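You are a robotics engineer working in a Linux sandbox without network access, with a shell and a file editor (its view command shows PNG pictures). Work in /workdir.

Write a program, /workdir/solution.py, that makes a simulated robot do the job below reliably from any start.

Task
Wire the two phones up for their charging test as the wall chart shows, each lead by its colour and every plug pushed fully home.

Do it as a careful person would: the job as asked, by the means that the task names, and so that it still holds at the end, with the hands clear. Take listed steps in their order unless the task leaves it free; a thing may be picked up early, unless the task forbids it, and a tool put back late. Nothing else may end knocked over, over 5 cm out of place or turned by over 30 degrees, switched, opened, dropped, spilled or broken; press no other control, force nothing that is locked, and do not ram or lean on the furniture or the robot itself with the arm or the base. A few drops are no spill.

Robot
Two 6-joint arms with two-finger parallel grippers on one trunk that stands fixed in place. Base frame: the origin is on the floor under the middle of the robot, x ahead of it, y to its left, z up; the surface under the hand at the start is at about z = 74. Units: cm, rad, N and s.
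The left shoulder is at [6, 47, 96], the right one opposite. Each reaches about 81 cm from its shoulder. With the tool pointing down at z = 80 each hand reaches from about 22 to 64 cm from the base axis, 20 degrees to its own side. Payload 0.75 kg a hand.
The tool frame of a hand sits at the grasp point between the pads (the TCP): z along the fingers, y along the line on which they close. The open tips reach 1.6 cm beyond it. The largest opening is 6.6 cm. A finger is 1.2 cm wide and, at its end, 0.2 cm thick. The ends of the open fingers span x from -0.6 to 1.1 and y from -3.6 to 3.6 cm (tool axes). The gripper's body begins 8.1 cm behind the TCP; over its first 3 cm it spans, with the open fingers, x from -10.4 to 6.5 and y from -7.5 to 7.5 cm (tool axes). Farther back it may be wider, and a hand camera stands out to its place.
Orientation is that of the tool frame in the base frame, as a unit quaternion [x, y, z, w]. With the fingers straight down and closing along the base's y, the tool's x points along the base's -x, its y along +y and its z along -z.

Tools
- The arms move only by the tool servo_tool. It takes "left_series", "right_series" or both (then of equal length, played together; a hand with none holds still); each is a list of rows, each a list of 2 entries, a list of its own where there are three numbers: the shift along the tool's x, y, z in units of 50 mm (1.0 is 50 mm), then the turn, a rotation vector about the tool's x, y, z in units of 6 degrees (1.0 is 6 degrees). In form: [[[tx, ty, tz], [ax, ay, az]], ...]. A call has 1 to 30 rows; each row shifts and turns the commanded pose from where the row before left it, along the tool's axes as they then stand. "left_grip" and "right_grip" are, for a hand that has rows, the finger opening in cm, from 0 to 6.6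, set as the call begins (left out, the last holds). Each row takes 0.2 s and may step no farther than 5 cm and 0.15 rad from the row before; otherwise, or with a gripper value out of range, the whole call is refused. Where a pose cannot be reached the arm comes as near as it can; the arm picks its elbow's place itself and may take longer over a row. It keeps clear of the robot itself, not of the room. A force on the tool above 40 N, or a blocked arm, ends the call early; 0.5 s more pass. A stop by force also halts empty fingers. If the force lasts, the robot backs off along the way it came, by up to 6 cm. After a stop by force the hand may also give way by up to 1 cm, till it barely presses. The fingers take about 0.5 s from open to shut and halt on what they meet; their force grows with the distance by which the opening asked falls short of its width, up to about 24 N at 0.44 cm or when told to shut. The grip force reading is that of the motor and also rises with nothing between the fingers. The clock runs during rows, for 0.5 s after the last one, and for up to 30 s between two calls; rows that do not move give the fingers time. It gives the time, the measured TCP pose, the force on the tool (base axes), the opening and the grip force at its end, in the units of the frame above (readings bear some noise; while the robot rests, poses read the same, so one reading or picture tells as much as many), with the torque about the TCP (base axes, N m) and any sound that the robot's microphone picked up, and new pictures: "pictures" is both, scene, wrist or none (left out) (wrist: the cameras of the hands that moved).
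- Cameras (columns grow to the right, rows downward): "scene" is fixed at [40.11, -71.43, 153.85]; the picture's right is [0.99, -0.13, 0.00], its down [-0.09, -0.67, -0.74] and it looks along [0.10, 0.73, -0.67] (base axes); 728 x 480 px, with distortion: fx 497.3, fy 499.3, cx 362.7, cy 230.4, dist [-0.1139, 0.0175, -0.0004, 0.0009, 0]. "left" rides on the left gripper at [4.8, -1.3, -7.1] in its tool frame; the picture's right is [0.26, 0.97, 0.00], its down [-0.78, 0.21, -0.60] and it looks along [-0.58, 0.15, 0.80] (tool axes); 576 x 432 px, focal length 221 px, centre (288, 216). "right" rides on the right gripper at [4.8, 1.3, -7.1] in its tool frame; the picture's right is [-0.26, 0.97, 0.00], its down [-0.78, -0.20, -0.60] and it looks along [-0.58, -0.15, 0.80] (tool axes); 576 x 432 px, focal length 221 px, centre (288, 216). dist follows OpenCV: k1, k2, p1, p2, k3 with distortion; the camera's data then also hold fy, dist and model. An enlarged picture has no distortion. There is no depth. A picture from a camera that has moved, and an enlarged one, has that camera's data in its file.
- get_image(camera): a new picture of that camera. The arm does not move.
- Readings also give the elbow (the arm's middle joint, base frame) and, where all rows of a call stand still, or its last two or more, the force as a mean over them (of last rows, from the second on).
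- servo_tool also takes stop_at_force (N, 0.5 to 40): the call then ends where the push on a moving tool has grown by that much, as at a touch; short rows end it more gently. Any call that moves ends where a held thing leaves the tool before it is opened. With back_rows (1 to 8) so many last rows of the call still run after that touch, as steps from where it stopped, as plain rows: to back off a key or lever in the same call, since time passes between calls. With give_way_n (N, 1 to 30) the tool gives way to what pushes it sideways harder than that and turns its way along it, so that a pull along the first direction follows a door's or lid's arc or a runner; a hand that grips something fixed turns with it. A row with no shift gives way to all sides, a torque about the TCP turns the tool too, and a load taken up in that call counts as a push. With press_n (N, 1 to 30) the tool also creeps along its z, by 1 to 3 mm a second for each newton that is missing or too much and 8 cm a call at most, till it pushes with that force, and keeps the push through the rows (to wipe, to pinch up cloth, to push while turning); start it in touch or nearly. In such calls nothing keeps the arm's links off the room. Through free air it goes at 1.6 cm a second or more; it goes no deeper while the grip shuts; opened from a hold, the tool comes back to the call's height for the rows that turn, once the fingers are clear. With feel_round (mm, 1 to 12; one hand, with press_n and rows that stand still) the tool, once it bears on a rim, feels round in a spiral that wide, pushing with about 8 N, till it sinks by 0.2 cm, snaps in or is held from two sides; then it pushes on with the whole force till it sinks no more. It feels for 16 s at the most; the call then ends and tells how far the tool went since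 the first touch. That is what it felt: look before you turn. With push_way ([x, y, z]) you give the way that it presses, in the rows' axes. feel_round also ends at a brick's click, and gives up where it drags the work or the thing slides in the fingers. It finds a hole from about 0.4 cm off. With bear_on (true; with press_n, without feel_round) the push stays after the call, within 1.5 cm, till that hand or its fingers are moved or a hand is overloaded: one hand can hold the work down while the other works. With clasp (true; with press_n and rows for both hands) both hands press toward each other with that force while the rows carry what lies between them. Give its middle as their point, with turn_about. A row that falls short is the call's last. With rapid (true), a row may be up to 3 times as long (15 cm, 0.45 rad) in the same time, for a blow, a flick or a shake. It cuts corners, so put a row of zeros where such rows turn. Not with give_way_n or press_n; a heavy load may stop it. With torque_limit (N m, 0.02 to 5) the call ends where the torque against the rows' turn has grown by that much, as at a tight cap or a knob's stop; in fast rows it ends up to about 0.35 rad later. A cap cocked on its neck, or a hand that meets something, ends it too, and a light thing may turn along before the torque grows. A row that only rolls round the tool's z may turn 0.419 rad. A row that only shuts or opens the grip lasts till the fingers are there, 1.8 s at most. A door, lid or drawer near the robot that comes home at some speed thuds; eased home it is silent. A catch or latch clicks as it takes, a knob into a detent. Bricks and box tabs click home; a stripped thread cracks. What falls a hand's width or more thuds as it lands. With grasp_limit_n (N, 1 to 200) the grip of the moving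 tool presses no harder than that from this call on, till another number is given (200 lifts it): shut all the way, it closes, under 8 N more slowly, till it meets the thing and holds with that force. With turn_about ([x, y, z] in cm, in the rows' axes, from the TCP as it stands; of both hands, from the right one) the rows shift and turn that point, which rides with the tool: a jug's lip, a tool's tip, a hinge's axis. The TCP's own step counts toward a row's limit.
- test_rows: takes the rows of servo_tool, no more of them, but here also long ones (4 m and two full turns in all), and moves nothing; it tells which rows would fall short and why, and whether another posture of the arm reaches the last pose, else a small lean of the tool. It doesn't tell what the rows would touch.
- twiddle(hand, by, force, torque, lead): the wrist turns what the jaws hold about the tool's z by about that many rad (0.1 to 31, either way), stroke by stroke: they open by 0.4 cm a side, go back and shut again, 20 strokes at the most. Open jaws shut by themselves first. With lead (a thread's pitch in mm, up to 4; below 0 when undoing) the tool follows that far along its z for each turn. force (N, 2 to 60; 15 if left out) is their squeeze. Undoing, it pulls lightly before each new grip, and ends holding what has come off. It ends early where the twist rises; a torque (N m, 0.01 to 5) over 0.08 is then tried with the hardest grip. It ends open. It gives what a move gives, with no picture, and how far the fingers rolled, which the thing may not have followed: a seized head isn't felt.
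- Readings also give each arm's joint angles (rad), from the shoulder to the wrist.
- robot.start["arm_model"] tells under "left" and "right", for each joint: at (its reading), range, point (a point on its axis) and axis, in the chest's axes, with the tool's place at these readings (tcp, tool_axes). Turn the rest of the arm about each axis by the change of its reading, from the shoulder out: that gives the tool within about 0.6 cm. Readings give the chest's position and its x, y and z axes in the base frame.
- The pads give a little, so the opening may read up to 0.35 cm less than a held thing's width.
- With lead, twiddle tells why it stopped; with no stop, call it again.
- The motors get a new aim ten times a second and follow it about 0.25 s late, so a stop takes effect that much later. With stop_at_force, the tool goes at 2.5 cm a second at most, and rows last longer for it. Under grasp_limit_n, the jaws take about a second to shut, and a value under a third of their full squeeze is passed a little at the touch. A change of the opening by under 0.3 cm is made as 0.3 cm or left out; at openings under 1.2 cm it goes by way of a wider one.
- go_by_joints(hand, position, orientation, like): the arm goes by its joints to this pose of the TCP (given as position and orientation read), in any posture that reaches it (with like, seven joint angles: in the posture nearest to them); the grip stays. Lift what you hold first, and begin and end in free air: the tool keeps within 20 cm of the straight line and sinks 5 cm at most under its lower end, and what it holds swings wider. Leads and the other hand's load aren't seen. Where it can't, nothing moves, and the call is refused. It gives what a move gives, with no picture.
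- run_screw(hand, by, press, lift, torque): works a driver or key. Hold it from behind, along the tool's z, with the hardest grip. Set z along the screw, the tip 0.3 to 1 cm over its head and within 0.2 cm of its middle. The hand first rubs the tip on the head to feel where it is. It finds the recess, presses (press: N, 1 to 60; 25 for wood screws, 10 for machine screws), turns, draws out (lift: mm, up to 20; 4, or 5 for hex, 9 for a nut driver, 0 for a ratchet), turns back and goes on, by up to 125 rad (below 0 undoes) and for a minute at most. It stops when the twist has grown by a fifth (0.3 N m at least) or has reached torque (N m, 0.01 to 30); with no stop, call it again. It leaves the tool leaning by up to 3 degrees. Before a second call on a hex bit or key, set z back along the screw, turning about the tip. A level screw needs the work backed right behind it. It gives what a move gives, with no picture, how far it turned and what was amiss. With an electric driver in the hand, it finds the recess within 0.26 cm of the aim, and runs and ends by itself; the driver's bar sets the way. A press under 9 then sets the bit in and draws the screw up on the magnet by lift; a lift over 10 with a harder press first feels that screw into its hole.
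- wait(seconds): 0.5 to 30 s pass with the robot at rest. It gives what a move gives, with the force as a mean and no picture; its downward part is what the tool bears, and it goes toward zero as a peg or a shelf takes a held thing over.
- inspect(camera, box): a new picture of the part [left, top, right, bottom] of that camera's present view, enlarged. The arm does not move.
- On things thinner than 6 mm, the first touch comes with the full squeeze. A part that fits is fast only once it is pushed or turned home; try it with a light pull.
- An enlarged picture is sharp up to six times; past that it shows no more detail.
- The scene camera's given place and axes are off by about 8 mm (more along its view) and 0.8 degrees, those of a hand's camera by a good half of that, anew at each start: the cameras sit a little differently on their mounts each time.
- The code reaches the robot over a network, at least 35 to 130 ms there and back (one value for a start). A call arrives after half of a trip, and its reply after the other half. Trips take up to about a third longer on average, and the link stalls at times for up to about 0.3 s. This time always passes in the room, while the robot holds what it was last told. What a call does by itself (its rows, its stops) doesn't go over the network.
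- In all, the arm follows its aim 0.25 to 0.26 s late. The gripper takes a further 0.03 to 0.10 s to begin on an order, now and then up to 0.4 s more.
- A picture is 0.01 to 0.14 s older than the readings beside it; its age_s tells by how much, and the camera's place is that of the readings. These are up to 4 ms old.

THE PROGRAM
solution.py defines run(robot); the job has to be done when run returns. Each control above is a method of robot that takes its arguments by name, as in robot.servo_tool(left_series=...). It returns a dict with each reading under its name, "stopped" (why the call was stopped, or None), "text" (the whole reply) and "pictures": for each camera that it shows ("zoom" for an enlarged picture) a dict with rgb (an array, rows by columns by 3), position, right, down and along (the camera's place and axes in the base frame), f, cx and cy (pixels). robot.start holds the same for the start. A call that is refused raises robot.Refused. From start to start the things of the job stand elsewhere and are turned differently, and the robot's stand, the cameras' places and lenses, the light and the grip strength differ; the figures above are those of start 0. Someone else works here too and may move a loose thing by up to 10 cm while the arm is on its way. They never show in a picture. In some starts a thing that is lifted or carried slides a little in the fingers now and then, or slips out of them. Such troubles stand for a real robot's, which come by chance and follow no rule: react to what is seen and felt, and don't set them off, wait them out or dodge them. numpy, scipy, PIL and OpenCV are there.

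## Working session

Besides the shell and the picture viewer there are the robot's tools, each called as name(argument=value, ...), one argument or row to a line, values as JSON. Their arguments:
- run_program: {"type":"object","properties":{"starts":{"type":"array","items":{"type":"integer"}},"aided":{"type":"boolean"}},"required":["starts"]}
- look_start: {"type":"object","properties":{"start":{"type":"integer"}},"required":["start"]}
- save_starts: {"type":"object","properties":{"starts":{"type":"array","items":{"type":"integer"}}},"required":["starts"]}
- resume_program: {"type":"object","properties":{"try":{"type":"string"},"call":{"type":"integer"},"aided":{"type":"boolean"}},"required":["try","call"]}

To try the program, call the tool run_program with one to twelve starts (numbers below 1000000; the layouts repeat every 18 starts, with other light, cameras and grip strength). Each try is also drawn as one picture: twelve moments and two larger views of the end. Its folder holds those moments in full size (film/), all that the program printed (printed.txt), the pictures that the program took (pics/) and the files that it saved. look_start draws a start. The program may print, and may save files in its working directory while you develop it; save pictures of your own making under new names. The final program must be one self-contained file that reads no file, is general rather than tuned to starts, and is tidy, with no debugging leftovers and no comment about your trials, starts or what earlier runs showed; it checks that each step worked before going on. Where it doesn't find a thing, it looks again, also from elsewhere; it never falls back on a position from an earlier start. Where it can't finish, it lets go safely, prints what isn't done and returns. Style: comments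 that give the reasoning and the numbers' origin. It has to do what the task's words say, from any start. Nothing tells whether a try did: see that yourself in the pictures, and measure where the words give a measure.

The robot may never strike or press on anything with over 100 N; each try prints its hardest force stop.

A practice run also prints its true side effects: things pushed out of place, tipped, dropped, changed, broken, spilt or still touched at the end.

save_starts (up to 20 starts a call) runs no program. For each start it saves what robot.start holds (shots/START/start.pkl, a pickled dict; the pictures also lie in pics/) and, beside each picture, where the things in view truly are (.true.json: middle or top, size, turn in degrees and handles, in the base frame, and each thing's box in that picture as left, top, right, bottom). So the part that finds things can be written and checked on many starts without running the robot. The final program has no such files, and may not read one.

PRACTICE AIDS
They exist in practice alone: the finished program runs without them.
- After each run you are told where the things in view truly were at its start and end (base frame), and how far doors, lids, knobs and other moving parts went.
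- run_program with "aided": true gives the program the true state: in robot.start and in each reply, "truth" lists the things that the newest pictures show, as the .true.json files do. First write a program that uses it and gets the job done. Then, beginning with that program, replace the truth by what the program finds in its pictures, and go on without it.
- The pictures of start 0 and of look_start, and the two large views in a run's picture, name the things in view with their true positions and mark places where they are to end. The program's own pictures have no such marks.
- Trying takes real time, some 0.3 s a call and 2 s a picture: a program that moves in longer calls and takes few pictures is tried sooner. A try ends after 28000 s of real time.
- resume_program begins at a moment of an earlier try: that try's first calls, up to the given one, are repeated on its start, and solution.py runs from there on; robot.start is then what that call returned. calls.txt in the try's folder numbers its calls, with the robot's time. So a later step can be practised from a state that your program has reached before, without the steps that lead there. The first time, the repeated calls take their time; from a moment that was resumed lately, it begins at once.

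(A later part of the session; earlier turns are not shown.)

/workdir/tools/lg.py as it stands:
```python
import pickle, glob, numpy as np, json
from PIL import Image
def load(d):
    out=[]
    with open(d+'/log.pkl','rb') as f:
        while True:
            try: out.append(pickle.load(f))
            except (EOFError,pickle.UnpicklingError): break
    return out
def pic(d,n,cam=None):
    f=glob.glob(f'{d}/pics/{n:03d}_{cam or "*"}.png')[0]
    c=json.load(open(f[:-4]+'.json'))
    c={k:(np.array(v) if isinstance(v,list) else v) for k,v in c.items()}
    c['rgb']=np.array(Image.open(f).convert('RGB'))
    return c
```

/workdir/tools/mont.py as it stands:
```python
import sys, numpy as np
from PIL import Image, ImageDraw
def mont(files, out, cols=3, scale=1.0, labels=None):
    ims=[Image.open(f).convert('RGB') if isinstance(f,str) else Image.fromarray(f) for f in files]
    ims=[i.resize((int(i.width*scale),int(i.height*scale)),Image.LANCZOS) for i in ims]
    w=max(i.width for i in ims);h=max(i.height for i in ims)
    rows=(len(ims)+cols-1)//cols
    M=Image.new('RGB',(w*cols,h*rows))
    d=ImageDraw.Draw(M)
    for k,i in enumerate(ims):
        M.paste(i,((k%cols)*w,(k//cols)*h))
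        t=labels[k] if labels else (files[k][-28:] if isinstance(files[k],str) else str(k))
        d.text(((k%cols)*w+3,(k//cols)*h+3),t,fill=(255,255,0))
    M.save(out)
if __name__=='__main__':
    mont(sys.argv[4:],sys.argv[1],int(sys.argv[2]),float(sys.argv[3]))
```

View /workdir/view/a.png

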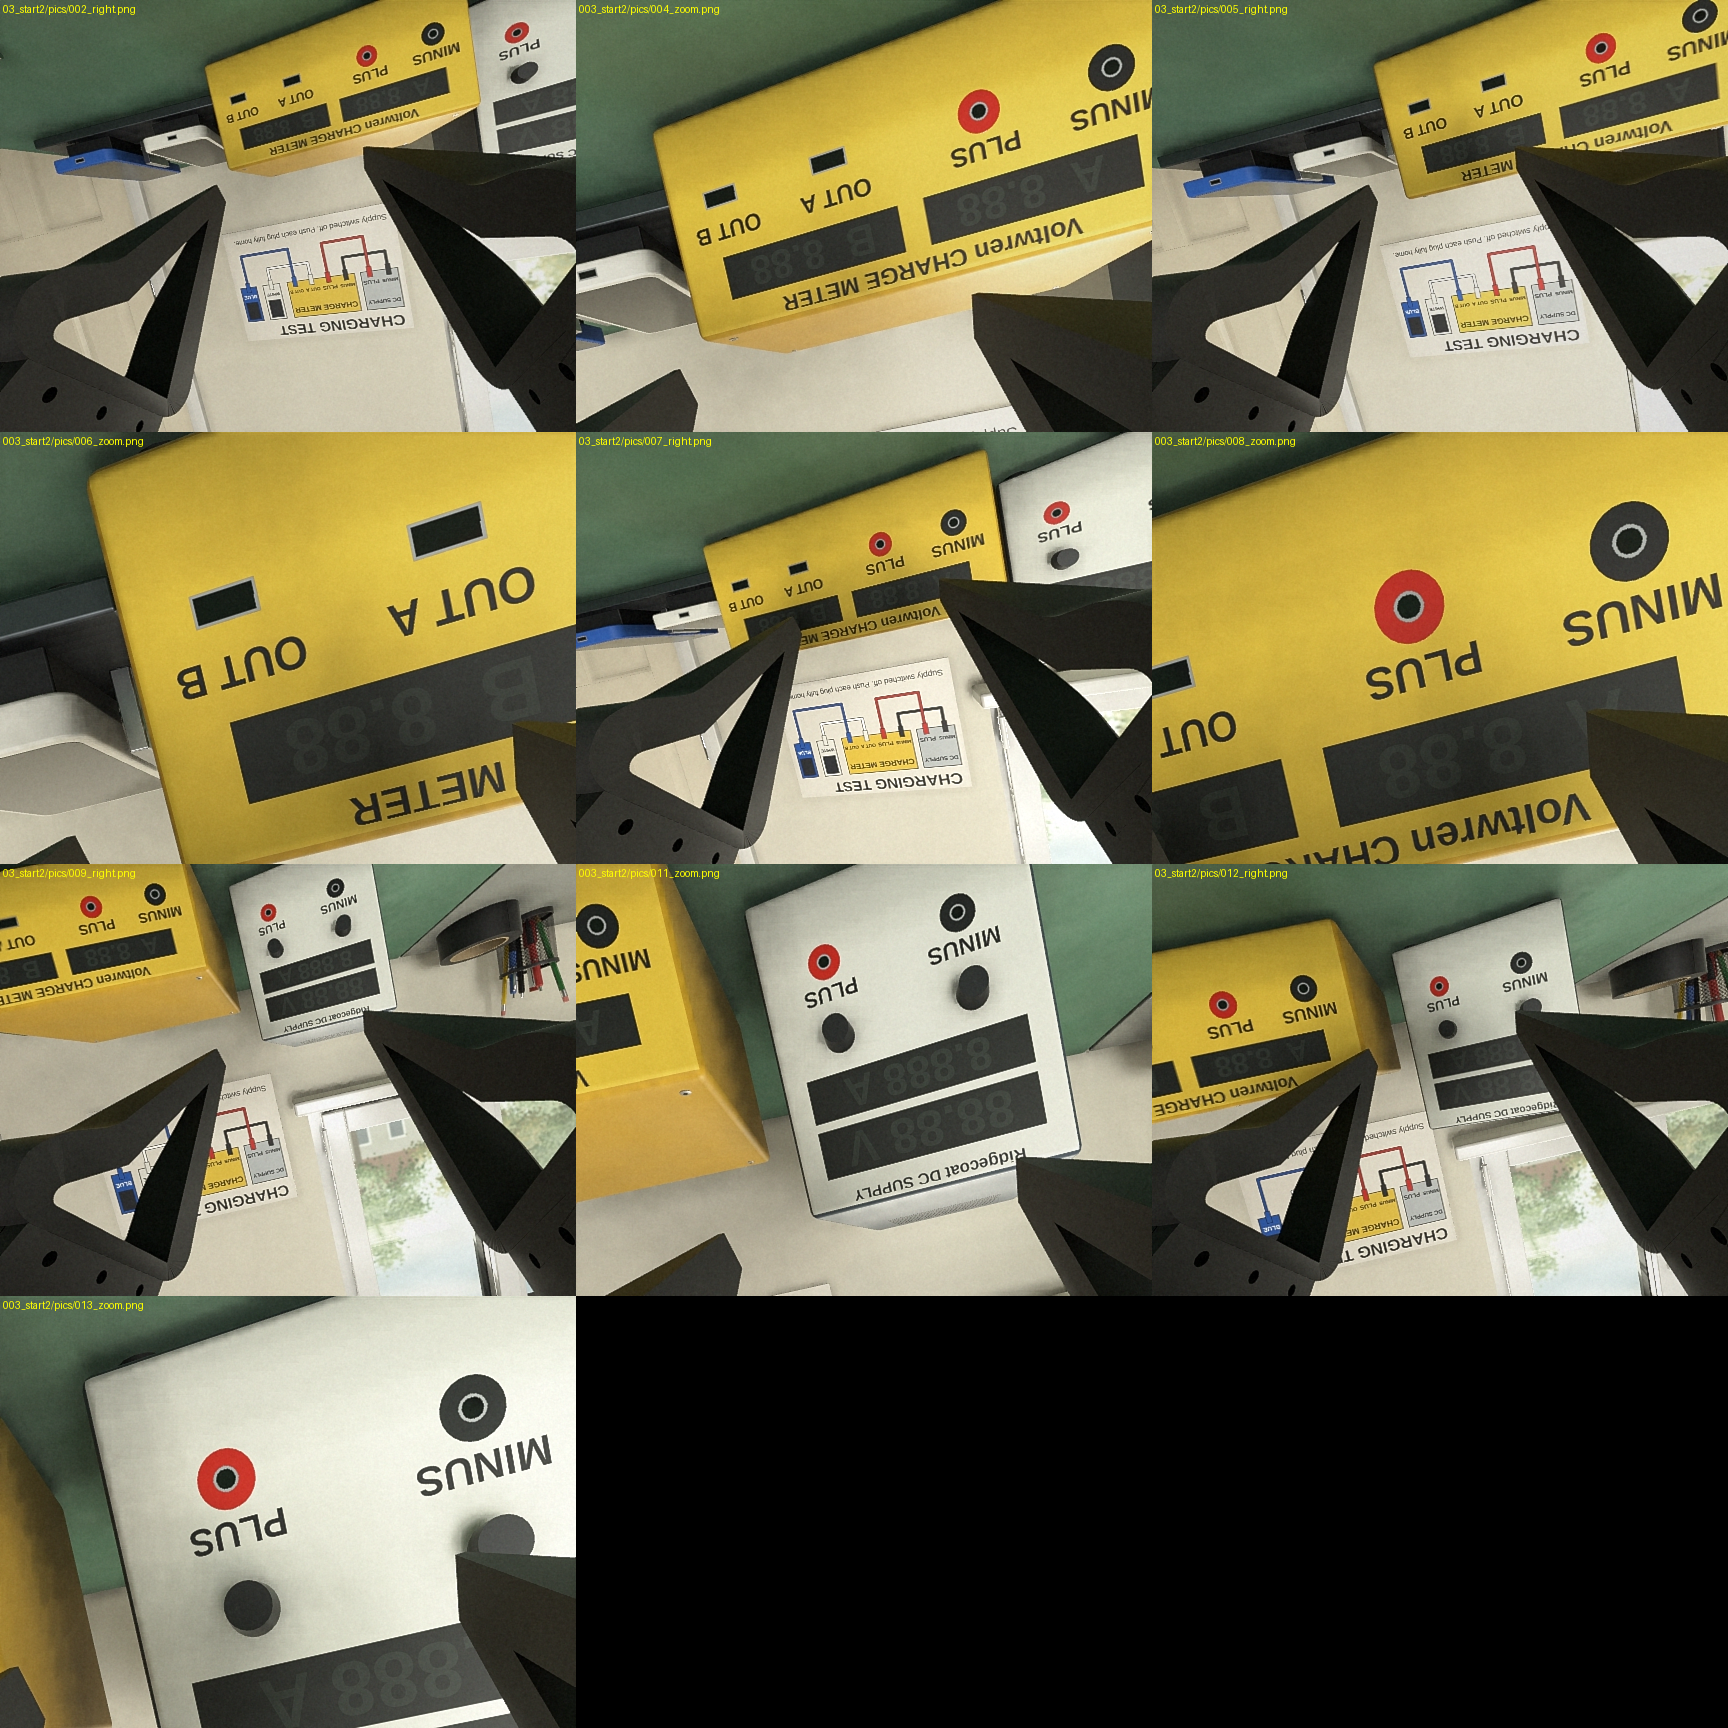

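```bash
cd /workdir; cat > tools/kin.py <<'E'
import numpy as np
from scipy.spatial.transform import Rotation as Rot
class Kin:
    def __init__(s,start,h):
        m=start['arm_model'][h]; k=[0,1,3,4,5,6]
        s.at=np.array(m['at'])[k]; s.rng=np.array(m['range'])[k]
        s.pt=np.array(m['point'])[k]+np.array(start['chest position']); a=np.array(m['axis'])[k]; s.ax=a/np.linalg.norm(a,axis=1)[:,None]
        s.tcp=np.array(m['tcp'])+np.array(start['chest position']); s.R=Rot.from_matrix(np.array(m['tool_axes']).T).as_matrix()
    def fk(s,q):
        R=np.eye(3); t=np.zeros(3); P=[];A=[]
        for i in range(6):
            P.append(R@s.pt[i]+t); A.append(R@s.ax[i])
            Ri=Rot.from_rotvec(s.ax[i]*(q[i]-s.at[i])).as_matrix()
            t=t+R@(s.pt[i]-Ri@s.pt[i]); R=R@Ri
        p=R@s.tcp+t; P=np.array(P);A=np.array(A)
        return p,R@s.R,np.vstack([np.cross(A,p-P).T,A.T])
    def ik(s,p,R,q):
        q=np.array(q,float)
        for _ in range(60):
            p1,R1,J=s.fk(q); e=np.r_[p-p1,20*Rot.from_matrix(R@R1.T).as_rotvec()]
            if np.abs(e).max()<1e-4: break
            J=J.copy();J[3:]*=20
            d=np.linalg.solve(J.T@J+0.01*np.eye(6),J.T@e); q+=d*min(1,0.3/np.abs(d).max())
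        return q,np.abs(e).max()
E
python3 - <<'E'
import sys; sys.path.insert(0,'tools')
from lg import *; from kin import *
np.set_printoptions(precision=3,suppress=True,linewidth=170)
L=load('runs/003_start2'); s=L[0][3]; K=Kin(s,'right')
cp=np.array(s['right_position']);cR=Rot.from_quat(s['right_orientation']).as_matrix(); ql=None
for n,name,kw,r in L[:17]:
    if n and 'right_series' not in kw: continue
    for sh,tu in kw.get('right_series',[]):
        cp=cp+cR@np.array(sh)*5; cR=cR@Rot.from_rotvec(np.radians(np.array(tu)*6)).as_matrix()
    q=np.array(r['right_joint angles'])[[0,1,3,4,5,6]]
    p,R,J=K.fk(q); Rm=Rot.from_quat(r['right_orientation']).as_matrix()
    qc,e=K.ik(cp,cR,q); qm,e=K.ik(np.array(r['right_position']),Rm,q)
    print(n,'fkerr',p-r['right_position'],np.degrees(Rot.from_matrix(R@Rm.T).as_rotvec()),'lag mrad',np.round(1000*(qc-qm),1),'moved',np.sign(q-ql) if ql is not None else '', 'tau', J.T@np.r_[np.array(r['right_wrist_force'])/100,r['right_torque']])
    ql=q
print(K.pt,K.ax)
E
P=runs/003_start2/pics; python3 tools/mont.py view/a.png 3 1 $P/01[579]_*.png $P/02[014567]*.png
```

```text
0 fkerr [ 0.03  -0.017 -0.045] [-0.088  0.002  0.016] lag mrad [0. 0. 0. 0. 0. 0.] moved  tau [ 0.097  0.015 -0.175  0.091 -0.11   0.03 ]
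2 fkerr [0.025 0.03  0.016] [-0.088 -0.144  0.028] lag mrad [ 10.    6.5  -4.8 -13.    7.   14.9] moved [ 1.  1.  1. -1. -1.  1.] tau [-0.258 -0.43   0.648  0.279  0.425  0.013]
4 fkerr [0.026 0.02  0.028] [-0.006 -0.077 -0.048] lag mrad [ -1.1  10.6   9.3 -12.7   0.4  18.8] moved [-1.  1.  1. -1. -1.  1.] tau [ 0.41  -1.449 -1.142 -0.382  0.271 -0.031]
6 fkerr [ 0.027  0.021 -0.002] [0.056 0.015 0.031] lag mrad [  2.8   7.2 -12.8   5.2   1.3  -0.8] moved [ 1.  1. -1.  1.  1. -1.] tau [-1.005 -0.502  0.666  0.224  0.705  0.037]
8 fkerr [-0.009  0.04   0.027] [0.004 0.006 0.031] lag mrad [  2.5   1.5 -11.4   6.5  -3.9  -4.4] moved [ 1.  1. -1.  1. -1. -1.] tau [-0.942  0.028  1.134  0.289  0.949  0.029]
10 fkerr [ 0.04   0.049 -0.022] [-0.055 -0.025  0.11 ] lag mrad [ -1.    4.2 -12.7  -3.1  -5.5   7. ] moved [-1.  1. -1. -1. -1.  1.] tau [-0.71  -0.495  0.988  0.25   1.08  -0.017]
12 fkerr [0.006 0.065 0.009] [0.073 0.017 0.059] lag mrad [  3.3 -11.   13.5  -3.2   5.5  17.3] moved [-1. -1.  1. -1.  1.  1.] tau [ 0.426  0.316 -0.768 -0.303 -0.397 -0.036]
13 fkerr [ 0.043  0.049 -0.   ] [ 0.033 -0.055 -0.066] lag mrad [ 3.9  5.8 11.1  3.3 12.6  8.5] moved [-1. -1.  1. -1.  1.  1.] tau [ 0.625 -0.843 -1.151 -0.42   0.103 -0.036]
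15 fkerr [-0.018 -0.006 -0.045] [-0.048  0.071 -0.038] lag mrad [-3.   9.5  0.5 -3.7  6.   7.2] moved [-1.  1. -1.  1. -1. -1.] tau [-0.427 -0.472  0.78   0.289  0.405  0.019]
[[  6.01 -46.98  91.2 ]
 [  6.01 -46.98  96.  ]
 [ 10.48 -43.39 126.04]
 [ 26.08 -30.89 125.55]
 [ 33.88 -24.63 125.3 ]
 [ 33.71 -24.77 114.82]] [[ 0.     0.     1.   ]
 [-0.626  0.78   0.   ]
 [-0.626  0.78   0.   ]
 [ 0.78   0.625 -0.025]
 [-0.626  0.78  -0.   ]
 [-0.016 -0.013 -1.   ]]
```

View /workdir/view/a.png

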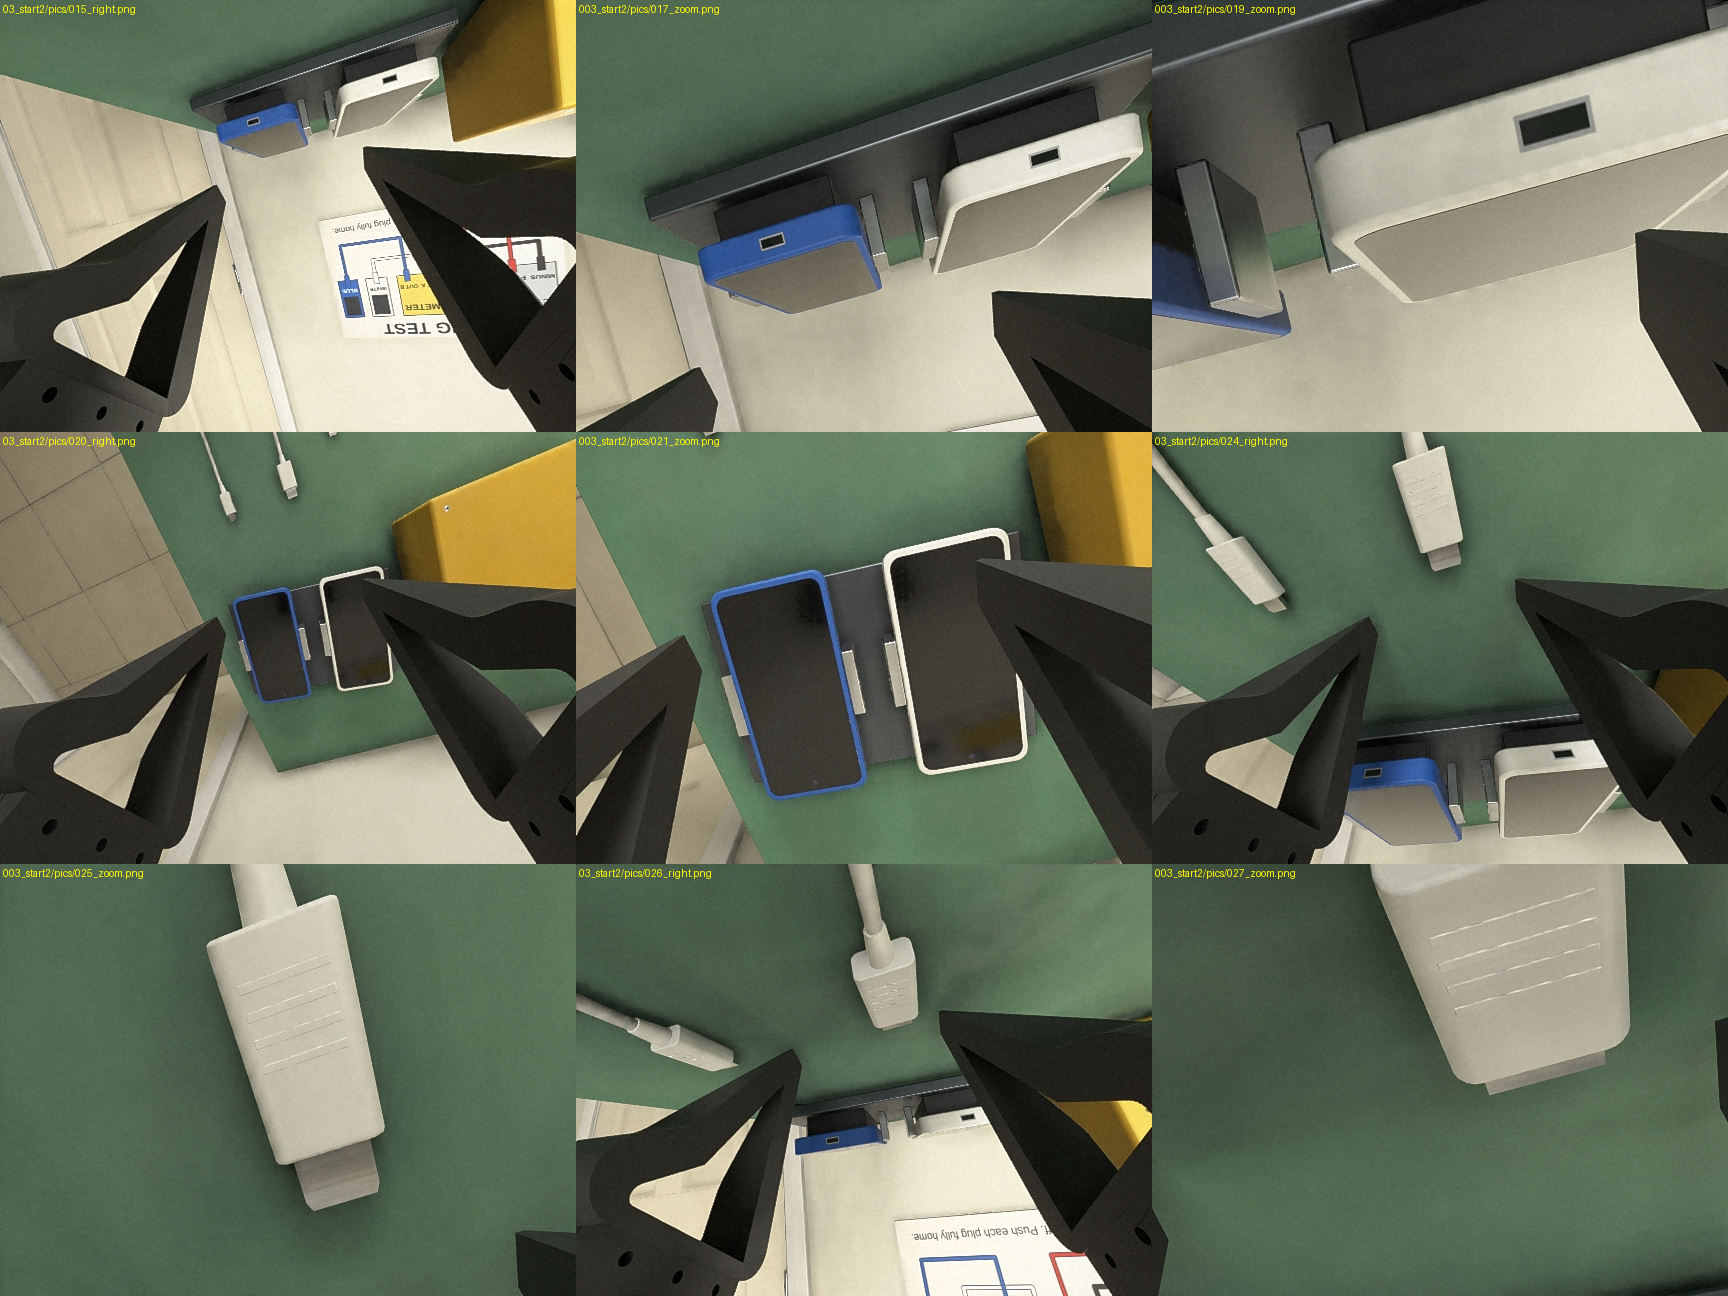

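```bash
cd /workdir; cat > tools/base.py <<'E'
import numpy as np, pickle, cv2, sys
sys.path.insert(0,'/workdir/tools')
from scipy.spatial.transform import Rotation as Rot
from kin import Kin
np.set_printoptions(precision=3,suppress=True,linewidth=170)
def frame(pitch, yaw, roll=0.0):
    p=np.radians(pitch)
    z=np.array([np.cos(p),0,-np.sin(p)]); y=np.array([0,1.,0]); x=np.cross(y,z)
    R=np.column_stack([x,y,z])
    return Rot.from_euler('z',yaw,degrees=True).as_matrix()@Rot.from_euler('x',roll,degrees=True).as_matrix()@R

def rows_between(p0,R0,p1,R1,step=2.5,astep=0.12,n=None):
    rv=Rot.from_matrix(R0.T@R1).as_rotvec()
    if n is None: n=int(max(1,np.ceil(np.linalg.norm(p1-p0)/step),np.ceil(np.linalg.norm(rv)/astep)))
    rows=[];R=R0
    for i in range(n):
        d=R.T@(p1-p0)/n
        rows.append([list(map(float,d/5)),list(map(float,np.degrees(rv/n)/6))])
        R=R@Rot.from_rotvec(rv/n).as_matrix()
    return rows

class Log:
    def __init__(self,robot):
        self.r=robot; self.start=robot.start; self.Refused=robot.Refused
        self.f=open('log.pkl','wb'); self.n=0
        self._put('start',{},robot.start)
    def _put(self,name,kw,rep):
        d={k:v for k,v in rep.items() if k!='pictures'}
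        d['pictures']={c:{a:(b if a!='rgb' else cv2.imencode('.png',b)[1]) for a,b in p.items()} for c,p in (rep.get('pictures') or {}).items()}
        pickle.dump((self.n,name,kw,d),self.f); self.f.flush()
    def __getattr__(self,name):
        def call(**kw):
            rep=getattr(self.r,name)(**kw); self.n+=1; self._put(name,kw,rep); return rep
        return call

class Arm:
    def __init__(s,robot,h):
        s.robot=robot;s.h=h;s.K=Kin(robot.start,h); s.read(robot.start); s.cp,s.cR=s.p.copy(),s.R.copy()
    def read(s,r):
        h=s.h; s.last=r; s.p=np.array(r[h+'_position']); s.R=Rot.from_quat(r[h+'_orientation']).as_matrix(); s.q=np.array(r[h+'_joint angles'])[[0,1,3,4,5,6]]
        s.F=np.array(r[h+'_wrist_force']); s.T=np.array(r[h+'_torque']); s.w=r[h+'_grip_width']
        if r.get('pictures') and h in r['pictures']: s.pic=r['pictures'][h]
    def go(s,p,R,grip=None,pics=None,n=None,extra=0,quiet=False,**k):
        p=np.array(p,float); rows=rows_between(s.cp,s.cR,p,R,n=n)+[[[0,0,0],[0,0,0]]]*extra
        kw={s.h+'_series':rows,**k}
        if pics: kw['pictures']=pics
        if grip is not None: kw[s.h+'_grip']=grip
        r=s.robot.servo_tool(**kw); s.read(r); s.cp,s.cR=p,R
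        odd=[l for l in r['text'].split('\n') if not l.startswith(('left_','right_','chest','clock','left joints','right joints'))]
        if r['stopped'] or 'out of reach' in r['text']: s.cp,s.cR=s.p.copy(),s.R.copy()
        if not quiet: print(s.robot.n,'GO',s.h,p,'err',s.p-p,np.degrees(Rot.from_matrix(s.R@R.T).as_rotvec()).round(1),'F',s.F,'w',s.w,r['stopped'] or '',odd or '')
        return r
    def zoom(s,P,k):
        c=s.pic; d=np.array(P)-c['position']
        u=c['cx']+c['f']*d@c['right']/(d@c['along']); v=c['cy']+c['f']*d@c['down']/(d@c['along'])
        w,hh=288/k,216/k
        u=np.clip(u,w,576-w); v=np.clip(v,hh,432-hh)
        s.robot.inspect(camera=s.h,box=[int(u-w),int(v-hh),int(u+w),int(v+hh)]); print(s.robot.n,'zoom',P,k)
E
cat >> tools/lg.py <<'E'
import cv2
def getpic(L,n,cam=None):
    P=L[n][3]['pictures']; c=dict(P[cam] if cam else list(P.values())[0])
    c['rgb']=cv2.imdecode(c['rgb'],1); return c
if __name__=='__main__':
    import sys; from mont import mont
    L=load(glob.glob(f'runs/{int(sys.argv[1]):03d}_*')[0]); ims=[];lab=[]
    for a in sys.argv[4:]:
        lo,hi=(map(int,a.split('-')) if '-' in a else (int(a),int(a)))
        for n in range(lo,min(hi+1,len(L))):
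            for c in L[n][3]['pictures']: ims.append(getpic(L,n,c)['rgb']); lab.append(f'{n} {c}')
    mont(ims,'view/a.png',int(sys.argv[2]),float(sys.argv[3]),lab)
E
cp tools/base.py solution.py
cat >> solution.py <<'E'
def run(robot):
    robot=Log(robot); s=robot.start
    A=Arm(robot,'right'); B=Arm(robot,'left')
    B.go([30,45,104],frame(90,0))
    for P,yaw in(([41.6,-29.6,74.5],-2),([41.3,-37.6,74.4],-2),([41.8,-2.6,74.5],-31)):
        A.go([P[0],P[1],86],frame(90,yaw))
        A.go([P[0]+3,P[1]-1,77],frame(110,yaw),pics='wrist'); A.zoom(P,2)
        A.go([P[0]+1,P[1],76.5],frame(80,yaw),pics='wrist'); A.zoom(P,3)
        A.go([P[0],P[1],82],frame(90,yaw))
        A.go([P[0],P[1]-0.5,82],frame(80,yaw-90))
        A.go([P[0],P[1]-0.5,76.5],frame(70,yaw-90),pics='wrist'); A.zoom(P,2.5)
        A.go([P[0],P[1],86],frame(90,yaw-45))
    A.go([50,-10,92],frame(70,0))
    for g in (6.6,3,1.5,0):
        A.go([50,-10,92],frame(70,0),grip=g,extra=4,pics='wrist')
        robot.inspect(camera='right',box=[192,110,384,254])
    p=np.array([48,-10,80.]);R=frame(70,0)
    A.go(p,R)
    for i in range(3):
        A.read(robot.wait(seconds=1)); print('wait',A.p-p,A.F)
    for ax in range(3):
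        for d in [0.1]*6+[-0.1]*12+[0.1]*6:
            p=p+np.eye(3)[ax]*d; A.go(p,R)
E
```

```text
(no output)
```

run_program(
  starts=[2],
  aided=true,
)

```text
start 2: the program ran to its end; ended at 125 s after 116 calls; force stops 0; side effects: none; picture: runs/004_start2/film.png
truly, at the start (base frame, cm): red lead middle [29.6, 0.0, 74.3]; red banana plug middle [41.8, -2.6, 74.5], turned -121.0 degrees; red banana plug middle [37.7, -9.5, 74.5], turned -121.0 degrees; black lead middle [34.0, 10.6, 74.3]; black banana plug middle [46.4, 11.9, 74.5], turned -103.0 degrees; black banana plug middle [44.7, 4.1, 74.5], turned -103.0 degrees; blue lead middle [27.1, -17.4, 74.2]; blue wide usb plug middle [39.0, -15.1, 74.5], turned -99.0 degrees; blue small usb plug middle [37.8, -23.0, 74.4], turned -99.0 degrees; white lead middle [30.0, -33.2, 74.2]; white wide usb plug middle [41.6, -29.6, 74.5], turned -92.0 degrees; white small usb plug middle [41.3, -37.6, 74.4], turned -92.0 degrees; charge meter middle [58.0, -9.5, 78.8], turned -90.0 degrees; bench supply middle [63.8, 11.0, 81.5], turned -77.0 degrees; phone holder middle [61.3, -33.0, 76.3], turned -98.0 degrees
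truly, at the end (base frame, cm): red lead middle [29.6, 0.0, 74.3]; red banana plug middle [41.8, -2.6, 74.5], turned -121.0 degrees; red banana plug middle [37.7, -9.5, 74.5], turned -121.0 degrees; black lead middle [34.0, 10.6, 74.3]; black banana plug middle [46.4, 11.9, 74.5], turned -103.0 degrees; black banana plug middle [44.7, 4.1, 74.5], turned -103.0 degrees; blue lead middle [27.1, -17.4, 74.2]; blue wide usb plug middle [39.0, -15.1, 74.5], turned -99.0 degrees; blue small usb plug middle [37.8, -23.0, 74.4], turned -99.0 degrees; white lead middle [30.0, -33.2, 74.2]; white wide usb plug middle [41.6, -29.6, 74.5], turned -92.0 degrees; white small usb plug middle [41.3, -37.6, 74.4], turned -92.0 degrees; charge meter middle [58.0, -9.5, 78.8], turned -90.0 degrees; phone holder middle [61.3, -33.0, 76.3], turned -98.0 degrees; bench supply middle [63.8, 11.0, 81.5], turned -77.0 degrees
 right [ 48. -10.  80.] err [ 0.13 -0.46  0.82] [ 0.3  0.1 -1. ] F [-2.3 -3.5 -0.6] w 0.0  
93 GO right [ 48.  -10.   80.1] err [ 0.13 -0.45  0.73] [ 0.3  0.1 -1. ] F [-0.9 -2.5 -0.2] w 0.0  
94 GO right [ 48.  -10.   80.2] err [ 0.14 -0.44  0.65] [ 0.3  0.1 -1. ] F [ 0.6  0.5 -1.7] w 0.0  
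95 GO right [ 48.  -10.   80.3] err [ 0.11 -0.47  0.55] [ 0.3  0.2 -1. ] F [ 0.3  0.5 -1.9] w 0.0  
96 GO right [ 48.  -10.   80.4] err [ 0.11 -0.46  0.47] [ 0.3  0.2 -1. ] F [ 0.7 -0.3 -1.3] w 0.0  
97 GO right [ 48.  -10.   80.5] err [ 0.1  -0.45  0.37] [ 0.2  0.2 -1. ] F [ 0.4  1.1 -1.4] w 0.0  
98 GO right [ 48.  -10.   80.6] err [ 0.05 -0.52  0.25] [-0.   0.4 -1.2] F [-1.  -1.3 -1.7] w 0.0  
99 GO right [ 48.  -10.   80.5] err [ 0.06 -0.51  0.38] [ 0.1  0.3 -1. ] F [-1.  -1.2 -0.8] w 0.0  
100 GO right [ 48.  -10.   80.4] err [ 0.08 -0.47  0.5 ] [ 0.2  0.3 -1. ] F [ 1.7  1.  -0.9] w 0.0  
101 GO right [ 48.  -10.   80.3] err [ 0.09 -0.44  0.63] [ 0.2  0.2 -1. ] F [-0.1 -0.5 -0.9] w 0.0  
102 GO right [ 48.  -10.   80.2] err [ 0.11 -0.41  0.74] [ 0.3  0.2 -1. ] F [-0.5 -0.3  0. ] w 0.0  
103 GO right [ 48.  -10.   80.1] err [ 0.12 -0.39  0.86] [ 0.3  0.2 -1. ] F [-1.  -1.8  0.3] w 0.0  
104 GO right [ 48. -10.  80.] err [ 0.13 -0.37  0.95] [ 0.4  0.1 -1. ] F [-2.  -3.   0.6] w 0.0  
105 GO right [ 48.  -10.   79.9] err [ 0.14 -0.35  1.06] [ 0.4  0.1 -1. ] F [-2.5 -3.1 -0.6] w 0.0  
106 GO right [ 48.  -10.   79.8] err [ 0.16 -0.32  1.17] [ 0.5 -0.  -1. ] F [-3.1 -4.1  0.3] w 0.0  
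107 GO right [ 48.  -10.   79.7] err [ 0.23 -0.23  1.32] [ 0.6 -0.1 -0.8] F [-1.2 -1.4  1.1] w 0.0  
108 GO right [ 48.  -10.   79.6] err [ 0.29 -0.15  1.44] [ 0.8 -0.3 -0.7] F [ 0.  -0.8  1.7] w 0.0  
109 GO right [ 48.  -10.   79.5] err [ 0.29 -0.14  1.53] [ 0.8 -0.4 -0.7] F [-2.2 -1.8  1. ] w 0.0  
110 GO right [ 48.  -10.   79.4] err [ 0.33 -0.13  1.58] [ 0.9 -0.4 -0.8] F [-1.9 -2.2  2. ] w 0.0  
111 GO right [ 48.  -10.   79.5] err [ 0.34 -0.11  1.47] [ 0.9 -0.4 -0.8] F [-0.9 -0.4  0.5] w 0.0  
112 GO right [ 48.  -10.   79.6] err [ 0.33 -0.11  1.36] [ 0.9 -0.4 -0.8] F [-0.8  0.   0. ] w 0.0  
113 GO right [ 48.  -10.   79.7] err [ 0.31 -0.14  1.25] [ 0.8 -0.4 -0.7] F [-0.3  0.2  0.7] w 0.0  
114 GO right [ 48.  -10.   79.8] err [ 0.29 -0.16  1.14] [ 0.7 -0.3 -0.7] F [ 1.2  0.3 -1.1] w 0.0  
115 GO right [ 48.  -10.   79.9] err [ 0.23 -0.24  1.01] [ 0.6 -0.2 -0.8] F [ 0.1 -0.4 -0.3] w 0.0  
116 GO right [ 48. -10.  80.] err [ 0.22 -0.24  0.92] [ 0.6 -0.2 -0.8] F [2.2 1.2 0.1] w 0.0
```

```bash
cd /workdir; cut -c1-150 runs/004*/printed.txt | sed -n '1,75p'; python3 tools/lg.py 4 4 0.85 1-45
```

```text
1 GO left [ 30.  45. 104.] err [ 0.01 -0.24 -0.13] [-1.3  0.   0.3] F [ 2.3 -1.1  0.4] w 6.6  
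2 GO right [ 41.6 -29.6  86. ] err [0.28 0.22 0.52] [ 0.2 -0.3  0.2] F [0.8 0.7 0.9] w 6.6  
3 GO right [ 44.6 -30.6  77. ] err [-0.2   0.08  0.25] [ 0.1 -0.1  0. ] F [-3.8 -1.5  1.8] w 6.6  
4 zoom [41.6, -29.6, 74.5] 2
5 GO right [ 42.6 -29.6  76.5] err [ 0.08 -0.01 -0.4 ] [-0.2  1.1  0. ] F [ 3.7  1.6 -3.4] w 6.6  
6 zoom [41.6, -29.6, 74.5] 3
7 GO right [ 41.6 -29.6  82. ] err [-0.57  0.06 -0.74] [-0.3  0.7  0.2] F [ 0.1 -0.2 -3.2] w 6.6  
8 GO right [ 41.6 -30.1  82. ] err [-0.07 -0.04  0.1 ] [0.3 0.1 0.4] F [-3.6 -2.5  0.8] w 6.6  
9 GO right [ 41.6 -30.1  76.5] err [-0.01 -0.03  0.11] [ 0.2  0.2 -0.1] F [-4.1 -3.4  0.4] w 6.6  
10 zoom [41.6, -29.6, 74.5] 2.5
11 GO right [ 41.6 -29.6  86. ] err [-0.18  0.12 -0.61] [-0.4  0.7  0.1] F [ 2.8  0.9 -2.1] w 6.6  
12 GO right [ 41.3 -37.6  86. ] err [ 0.15  0.38 -0.31] [ 0.4  0.7 -0.2] F [ 4.5  1.8 -1.1] w 6.6  
13 GO right [ 44.3 -38.6  77. ] err [-0.23  0.52  0.2 ] [ 0.3 -0.3  0.4] F [-4.5 -0.3  1.6] w 6.6  
14 zoom [41.3, -37.6, 74.4] 2
15 GO right [ 42.3 -37.6  76.5] err [ 0.07  0.19 -0.3 ] [ 0.2  0.8 -0.2] F [ 3.6  1.  -3.1] w 6.6  
16 zoom [41.3, -37.6, 74.4] 3
17 GO right [ 41.3 -37.6  82. ] err [-0.39  0.19 -0.74] [0.  1.  0.2] F [ 0.5  0.2 -2.6] w 6.6  
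18 GO right [ 41.3 -38.1  82. ] err [-0.14  0.03  0.12] [0.6 0.  0.4] F [-3.7 -2.1  0.4] w 6.6  
19 GO right [ 41.3 -38.1  76.5] err [-0.25  0.15  0.12] [ 0.4  0.  -0.1] F [-3.4 -1.4  1.2] w 6.6  
20 zoom [41.3, -37.6, 74.4] 2.5
21 GO right [ 41.3 -37.6  86. ] err [-0.37  0.3  -0.58] [ 0.2  0.9 -0. ] F [ 0.  -0.4 -2.2] w 6.6  
22 GO right [41.8 -2.6 86. ] err [-0.05 -0.13 -0.02] [-0.4 -0.   0.4] F [-4.6 -7.2  0.2] w 6.6  
23 GO right [44.8 -3.6 77. ] err [-0.51  0.43  0.96] [-1.3 -0.9  0.5] F [-14.5 -11.8  12.3] w 6.57  
24 zoom [41.8, -2.6, 74.5] 2
25 GO right [42.8 -2.6 76.5] err [ 0.6  -0.45 -0.77] [-0.6  0.6 -0. ] F [ 5.2  6.2 -1. ] w 6.6  
26 zoom [41.8, -2.6, 74.5] 3
27 GO right [41.8 -2.6 82. ] err [-0.37 -0.21 -1.67] [-1.9  1.   0.5] F [ 2.4  2.7 -2.5] w 6.6  
28 GO right [41.8 -3.1 82. ] err [0.04 0.4  0.86] [ 0.3 -0.7  1. ] F [-2.2 -2.8  2. ] w 6.6  
29 GO right [41.8 -3.1 76.5] err [-0.27 -0.04  4.02] [ 7.6 -4.5  0.9] F [ 4.6  7.7 -2.6] w 6.6  ['right hand out of reach, approached as far as the ar
30 zoom [41.8, -2.6, 74.5] 2.5
31 GO right [41.8 -2.6 86. ] err [ 0.1  -0.02  0.13] [-0.3 -0.2 -0.8] F [ 6.   8.7 -0.8] w 6.6  
32 GO right [ 50. -10.  92.] err [-0.07 -0.18  0.21] [ 0.2  0.3 -1. ] F [ 5.7  6.4 -0.2] w 6.6  
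33 GO right [ 50. -10.  92.] err [-0.08 -0.2   0.2 ] [ 0.2  0.3 -0.9] F [5.7 5.9 0.2] w 6.6  
35 GO right [ 50. -10.  92.] err [-0.11 -0.22  0.25] [ 0.3  0.2 -0.9] F [ 5.5  6.7 -0.8] w 3.01  
37 GO right [ 50. -10.  92.] err [-0.2  -0.31  0.27] [-0.   0.5 -1.1] F [-0.1  0.2 -1.2] w 1.49  
39 GO right [ 50. -10.  92.] err [-0.15 -0.28  0.35] [ 0.1  0.4 -0.6] F [ 1.8  2.1 -1.1] w 0.0  
41 GO right [ 48. -10.  80.] err [ 0.54 -0.06  1.81] [ 1.2 -0.7 -0.8] F [1.1 0.6 1.3] w 0.0  
wait [ 0.52 -0.06  1.72] [ 1.1 -0.4  2.5]
wait [ 0.49 -0.07  1.68] [ 0.4 -0.3  1.9]
wait [ 0.47 -0.08  1.66] [0.9 0.5 2.5]
45 GO right [ 48.1 -10.   80. ] err [ 0.32 -0.11  1.47] [ 1.1 -0.5 -0.9] F [-2.4 -1.8  0.6] w 0.0  
46 GO right [ 48.2 -10.   80. ] err [ 0.22 -0.11  1.46] [ 1.1 -0.5 -0.7] F [-1.9 -2.4  1. ] w 0.0  
47 GO right [ 48.3 -10.   80. ] err [ 0.11 -0.17  1.38] [ 0.7 -0.3 -0.8] F [-4.4 -4.8  0.6] w 0.0  
48 GO right [ 48.4 -10.   80. ] err [ 0.07 -0.11  1.29] [ 0.7 -0.3 -0.8] F [-5.  -3.9  0.5] w 0.0  
49 GO right [ 48.5 -10.   80. ] err [-0.03 -0.1   1.32] [ 0.6 -0.3 -0.8] F [-4.3 -4.3  1.8] w 0.0  
50 GO right [ 48.6 -10.   80. ] err [-0.11 -0.09  1.33] [ 0.7 -0.3 -0.7] F [-4.2 -4.   0.6] w 0.0  
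51 GO right [ 48.5 -10.   80. ] err [-0.   -0.09  1.33] [ 0.7 -0.3 -0.7] F [-2.2 -1.8  0.7] w 0.0  
52 GO right [ 48.4 -10.   80. ] err [ 0.1  -0.09  1.33] [ 0.7 -0.3 -0.7] F [-1.4 -1.5  0.4] w 0.0  
53 GO right [ 48.3 -10.   80. ] err [ 0.22 -0.06  1.33] [ 0.7 -0.3 -0.7] F [ 1.3  0.9 -0.3] w 0.0  
54 GO right [ 48.2 -10.   80. ] err [ 0.32 -0.06  1.32] [ 0.8 -0.3 -0.7] F [1.  0.7 0.3] w 0.0  
55 GO right [ 48.1 -10.   80. ] err [ 0.39 -0.08  1.26] [ 0.8 -0.3 -0.7] F [2.5 2.6 0.3] w 0.0  
56 GO right [ 48. -10.  80.] err [ 0.43 -0.15  1.15] [ 0.6 -0.3 -0.9] F [3.3 3.  0.5] w 0.0  
57 GO right [ 47.9 -10.   80. ] err [ 0.38 -0.27  0.94] [ 0.5 -0.1 -1. ] F [4.1 2.3 0.3] w 0.0  
58 GO right [ 47.8 -10.   80. ] err [ 0.43 -0.21  0.94] [ 0.5 -0.1 -1. ] F [ 4.   2.7 -0.4] w 0.0  
59 GO right [ 47.7 -10.   80. ] err [ 0.28 -0.2   0.76] [ 0.5 -0.  -0.8] F [ 4.1  3.  -1.9] w 0.0  
60 GO right [ 47.6 -10.   80. ] err [ 0.37 -0.2   0.76] [ 0.5 -0.  -0.8] F [ 3.4  3.4 -0.9] w 0.0  
61 GO right [ 47.5 -10.   80. ] err [ 0.31 -0.29  0.54] [ 0.3  0.2 -0.8] F [ 4.3  4.9 -1.2] w 0.0  
62 GO right [ 47.4 -10.   80. ] err [ 0.34 -0.19  0.56] [ 0.3  0.2 -0.8] F [ 3.8  3.3 -1.6] w 0.0  
63 GO right [ 47.5 -10.   80. ] err [ 0.24 -0.19  0.56] [ 0.3  0.2 -0.8] F [ 2.6  3.4 -1.4] w 0.0  
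64 GO right [ 47.6 -10.   80. ] err [ 0.13 -0.19  0.57] [ 0.3  0.2 -0.8] F [ 2.7  2.  -1. ] w 0.0  
65 GO right [ 47.7 -10.   80. ] err [ 0.02 -0.2   0.58] [ 0.3  0.2 -0.8] F [ 0.4 -0.2 -0.8] w 0.0  
66 GO right [ 47.8 -10.   80. ] err [-0.08 -0.23  0.61] [ 0.2  0.2 -0.9] F [-2.4 -3.7 -1.6] w 0.0  
67 GO right [ 47.9 -10.   80. ] err [-0.13 -0.15  0.7 ] [ 0.3  0.1 -0.8] F [-2.4 -1.3 -0.7] w 0.0  
68 GO right [ 48. -10.  80.] err [-0.13 -0.02  0.9 ] [ 0.3 -0.  -0.6] F [-2.9 -2.7 -0.4] w 0.0  
69 GO right [48.  -9.9 80. ] err [-0.11 -0.12  0.91] [ 0.5 -0.  -0.6] F [-2.3 -2.1 -0.7] w 0.0  
70 GO right [48.  -9.8 80. ] err [-0.1  -0.21  0.92] [ 0.5 -0.  -0.6] F [-3.1 -2.3 -0.9] w 0.0  
71 GO right [48.  -9.7 80. ] err [ 0.   -0.26  1.08] [ 0.5 -0.1 -0.7] F [-4.  -4.   0.5] w 0.0  
72 GO right [48.  -9.6 80. ] err [ 0.05 -0.32  1.19] [ 0.6 -0.3 -0.7] F [-3.5 -3.6 -0.1] w 0.0  
73 GO right [48.  -9.5 80. ] err [ 0.1  -0.34  1.26] [ 0.5 -0.3 -0.8] F [-3.8 -4.2  0.1] w 0.0  
74 GO right [48.  -9.4 80. ] err [ 0.22 -0.36  1.39] [ 0.6 -0.3 -0.8] F [-4.6 -4.3  1.2] w 0.0  
75 GO right [48.  -9.5 80. ] err [ 0.23 -0.25  1.4 ] [ 0.7 -0.3 -0.8] F [-2.6 -3.9  0.4] w 0.0  
76 GO right [48.  -9.6 80. ] err [ 0.25 -0.12  1.4 ] [ 0.7 -0.4 -0.8] F [-0.9 -1.6  1. ] w 0.0  
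77 GO right [48.  -9.7 80. ] err [0.24 0.02 1.4 ] [ 0.8 -0.4 -0.8] F [0.8 0.  0.4] w 0.0  
78 GO right [48.  -9.8 80. ] err [0.18 0.08 1.26] [ 0.8 -0.4 -0.7] F [ 2.9  2.5 -0.4] w 0.0  
79 GO right [48.  -9.9 80. ] err [0.11 0.09 1.14] [ 0.7 -0.3 -0.7] F [ 2.6  3.1 -0.1] w 0.0  
```

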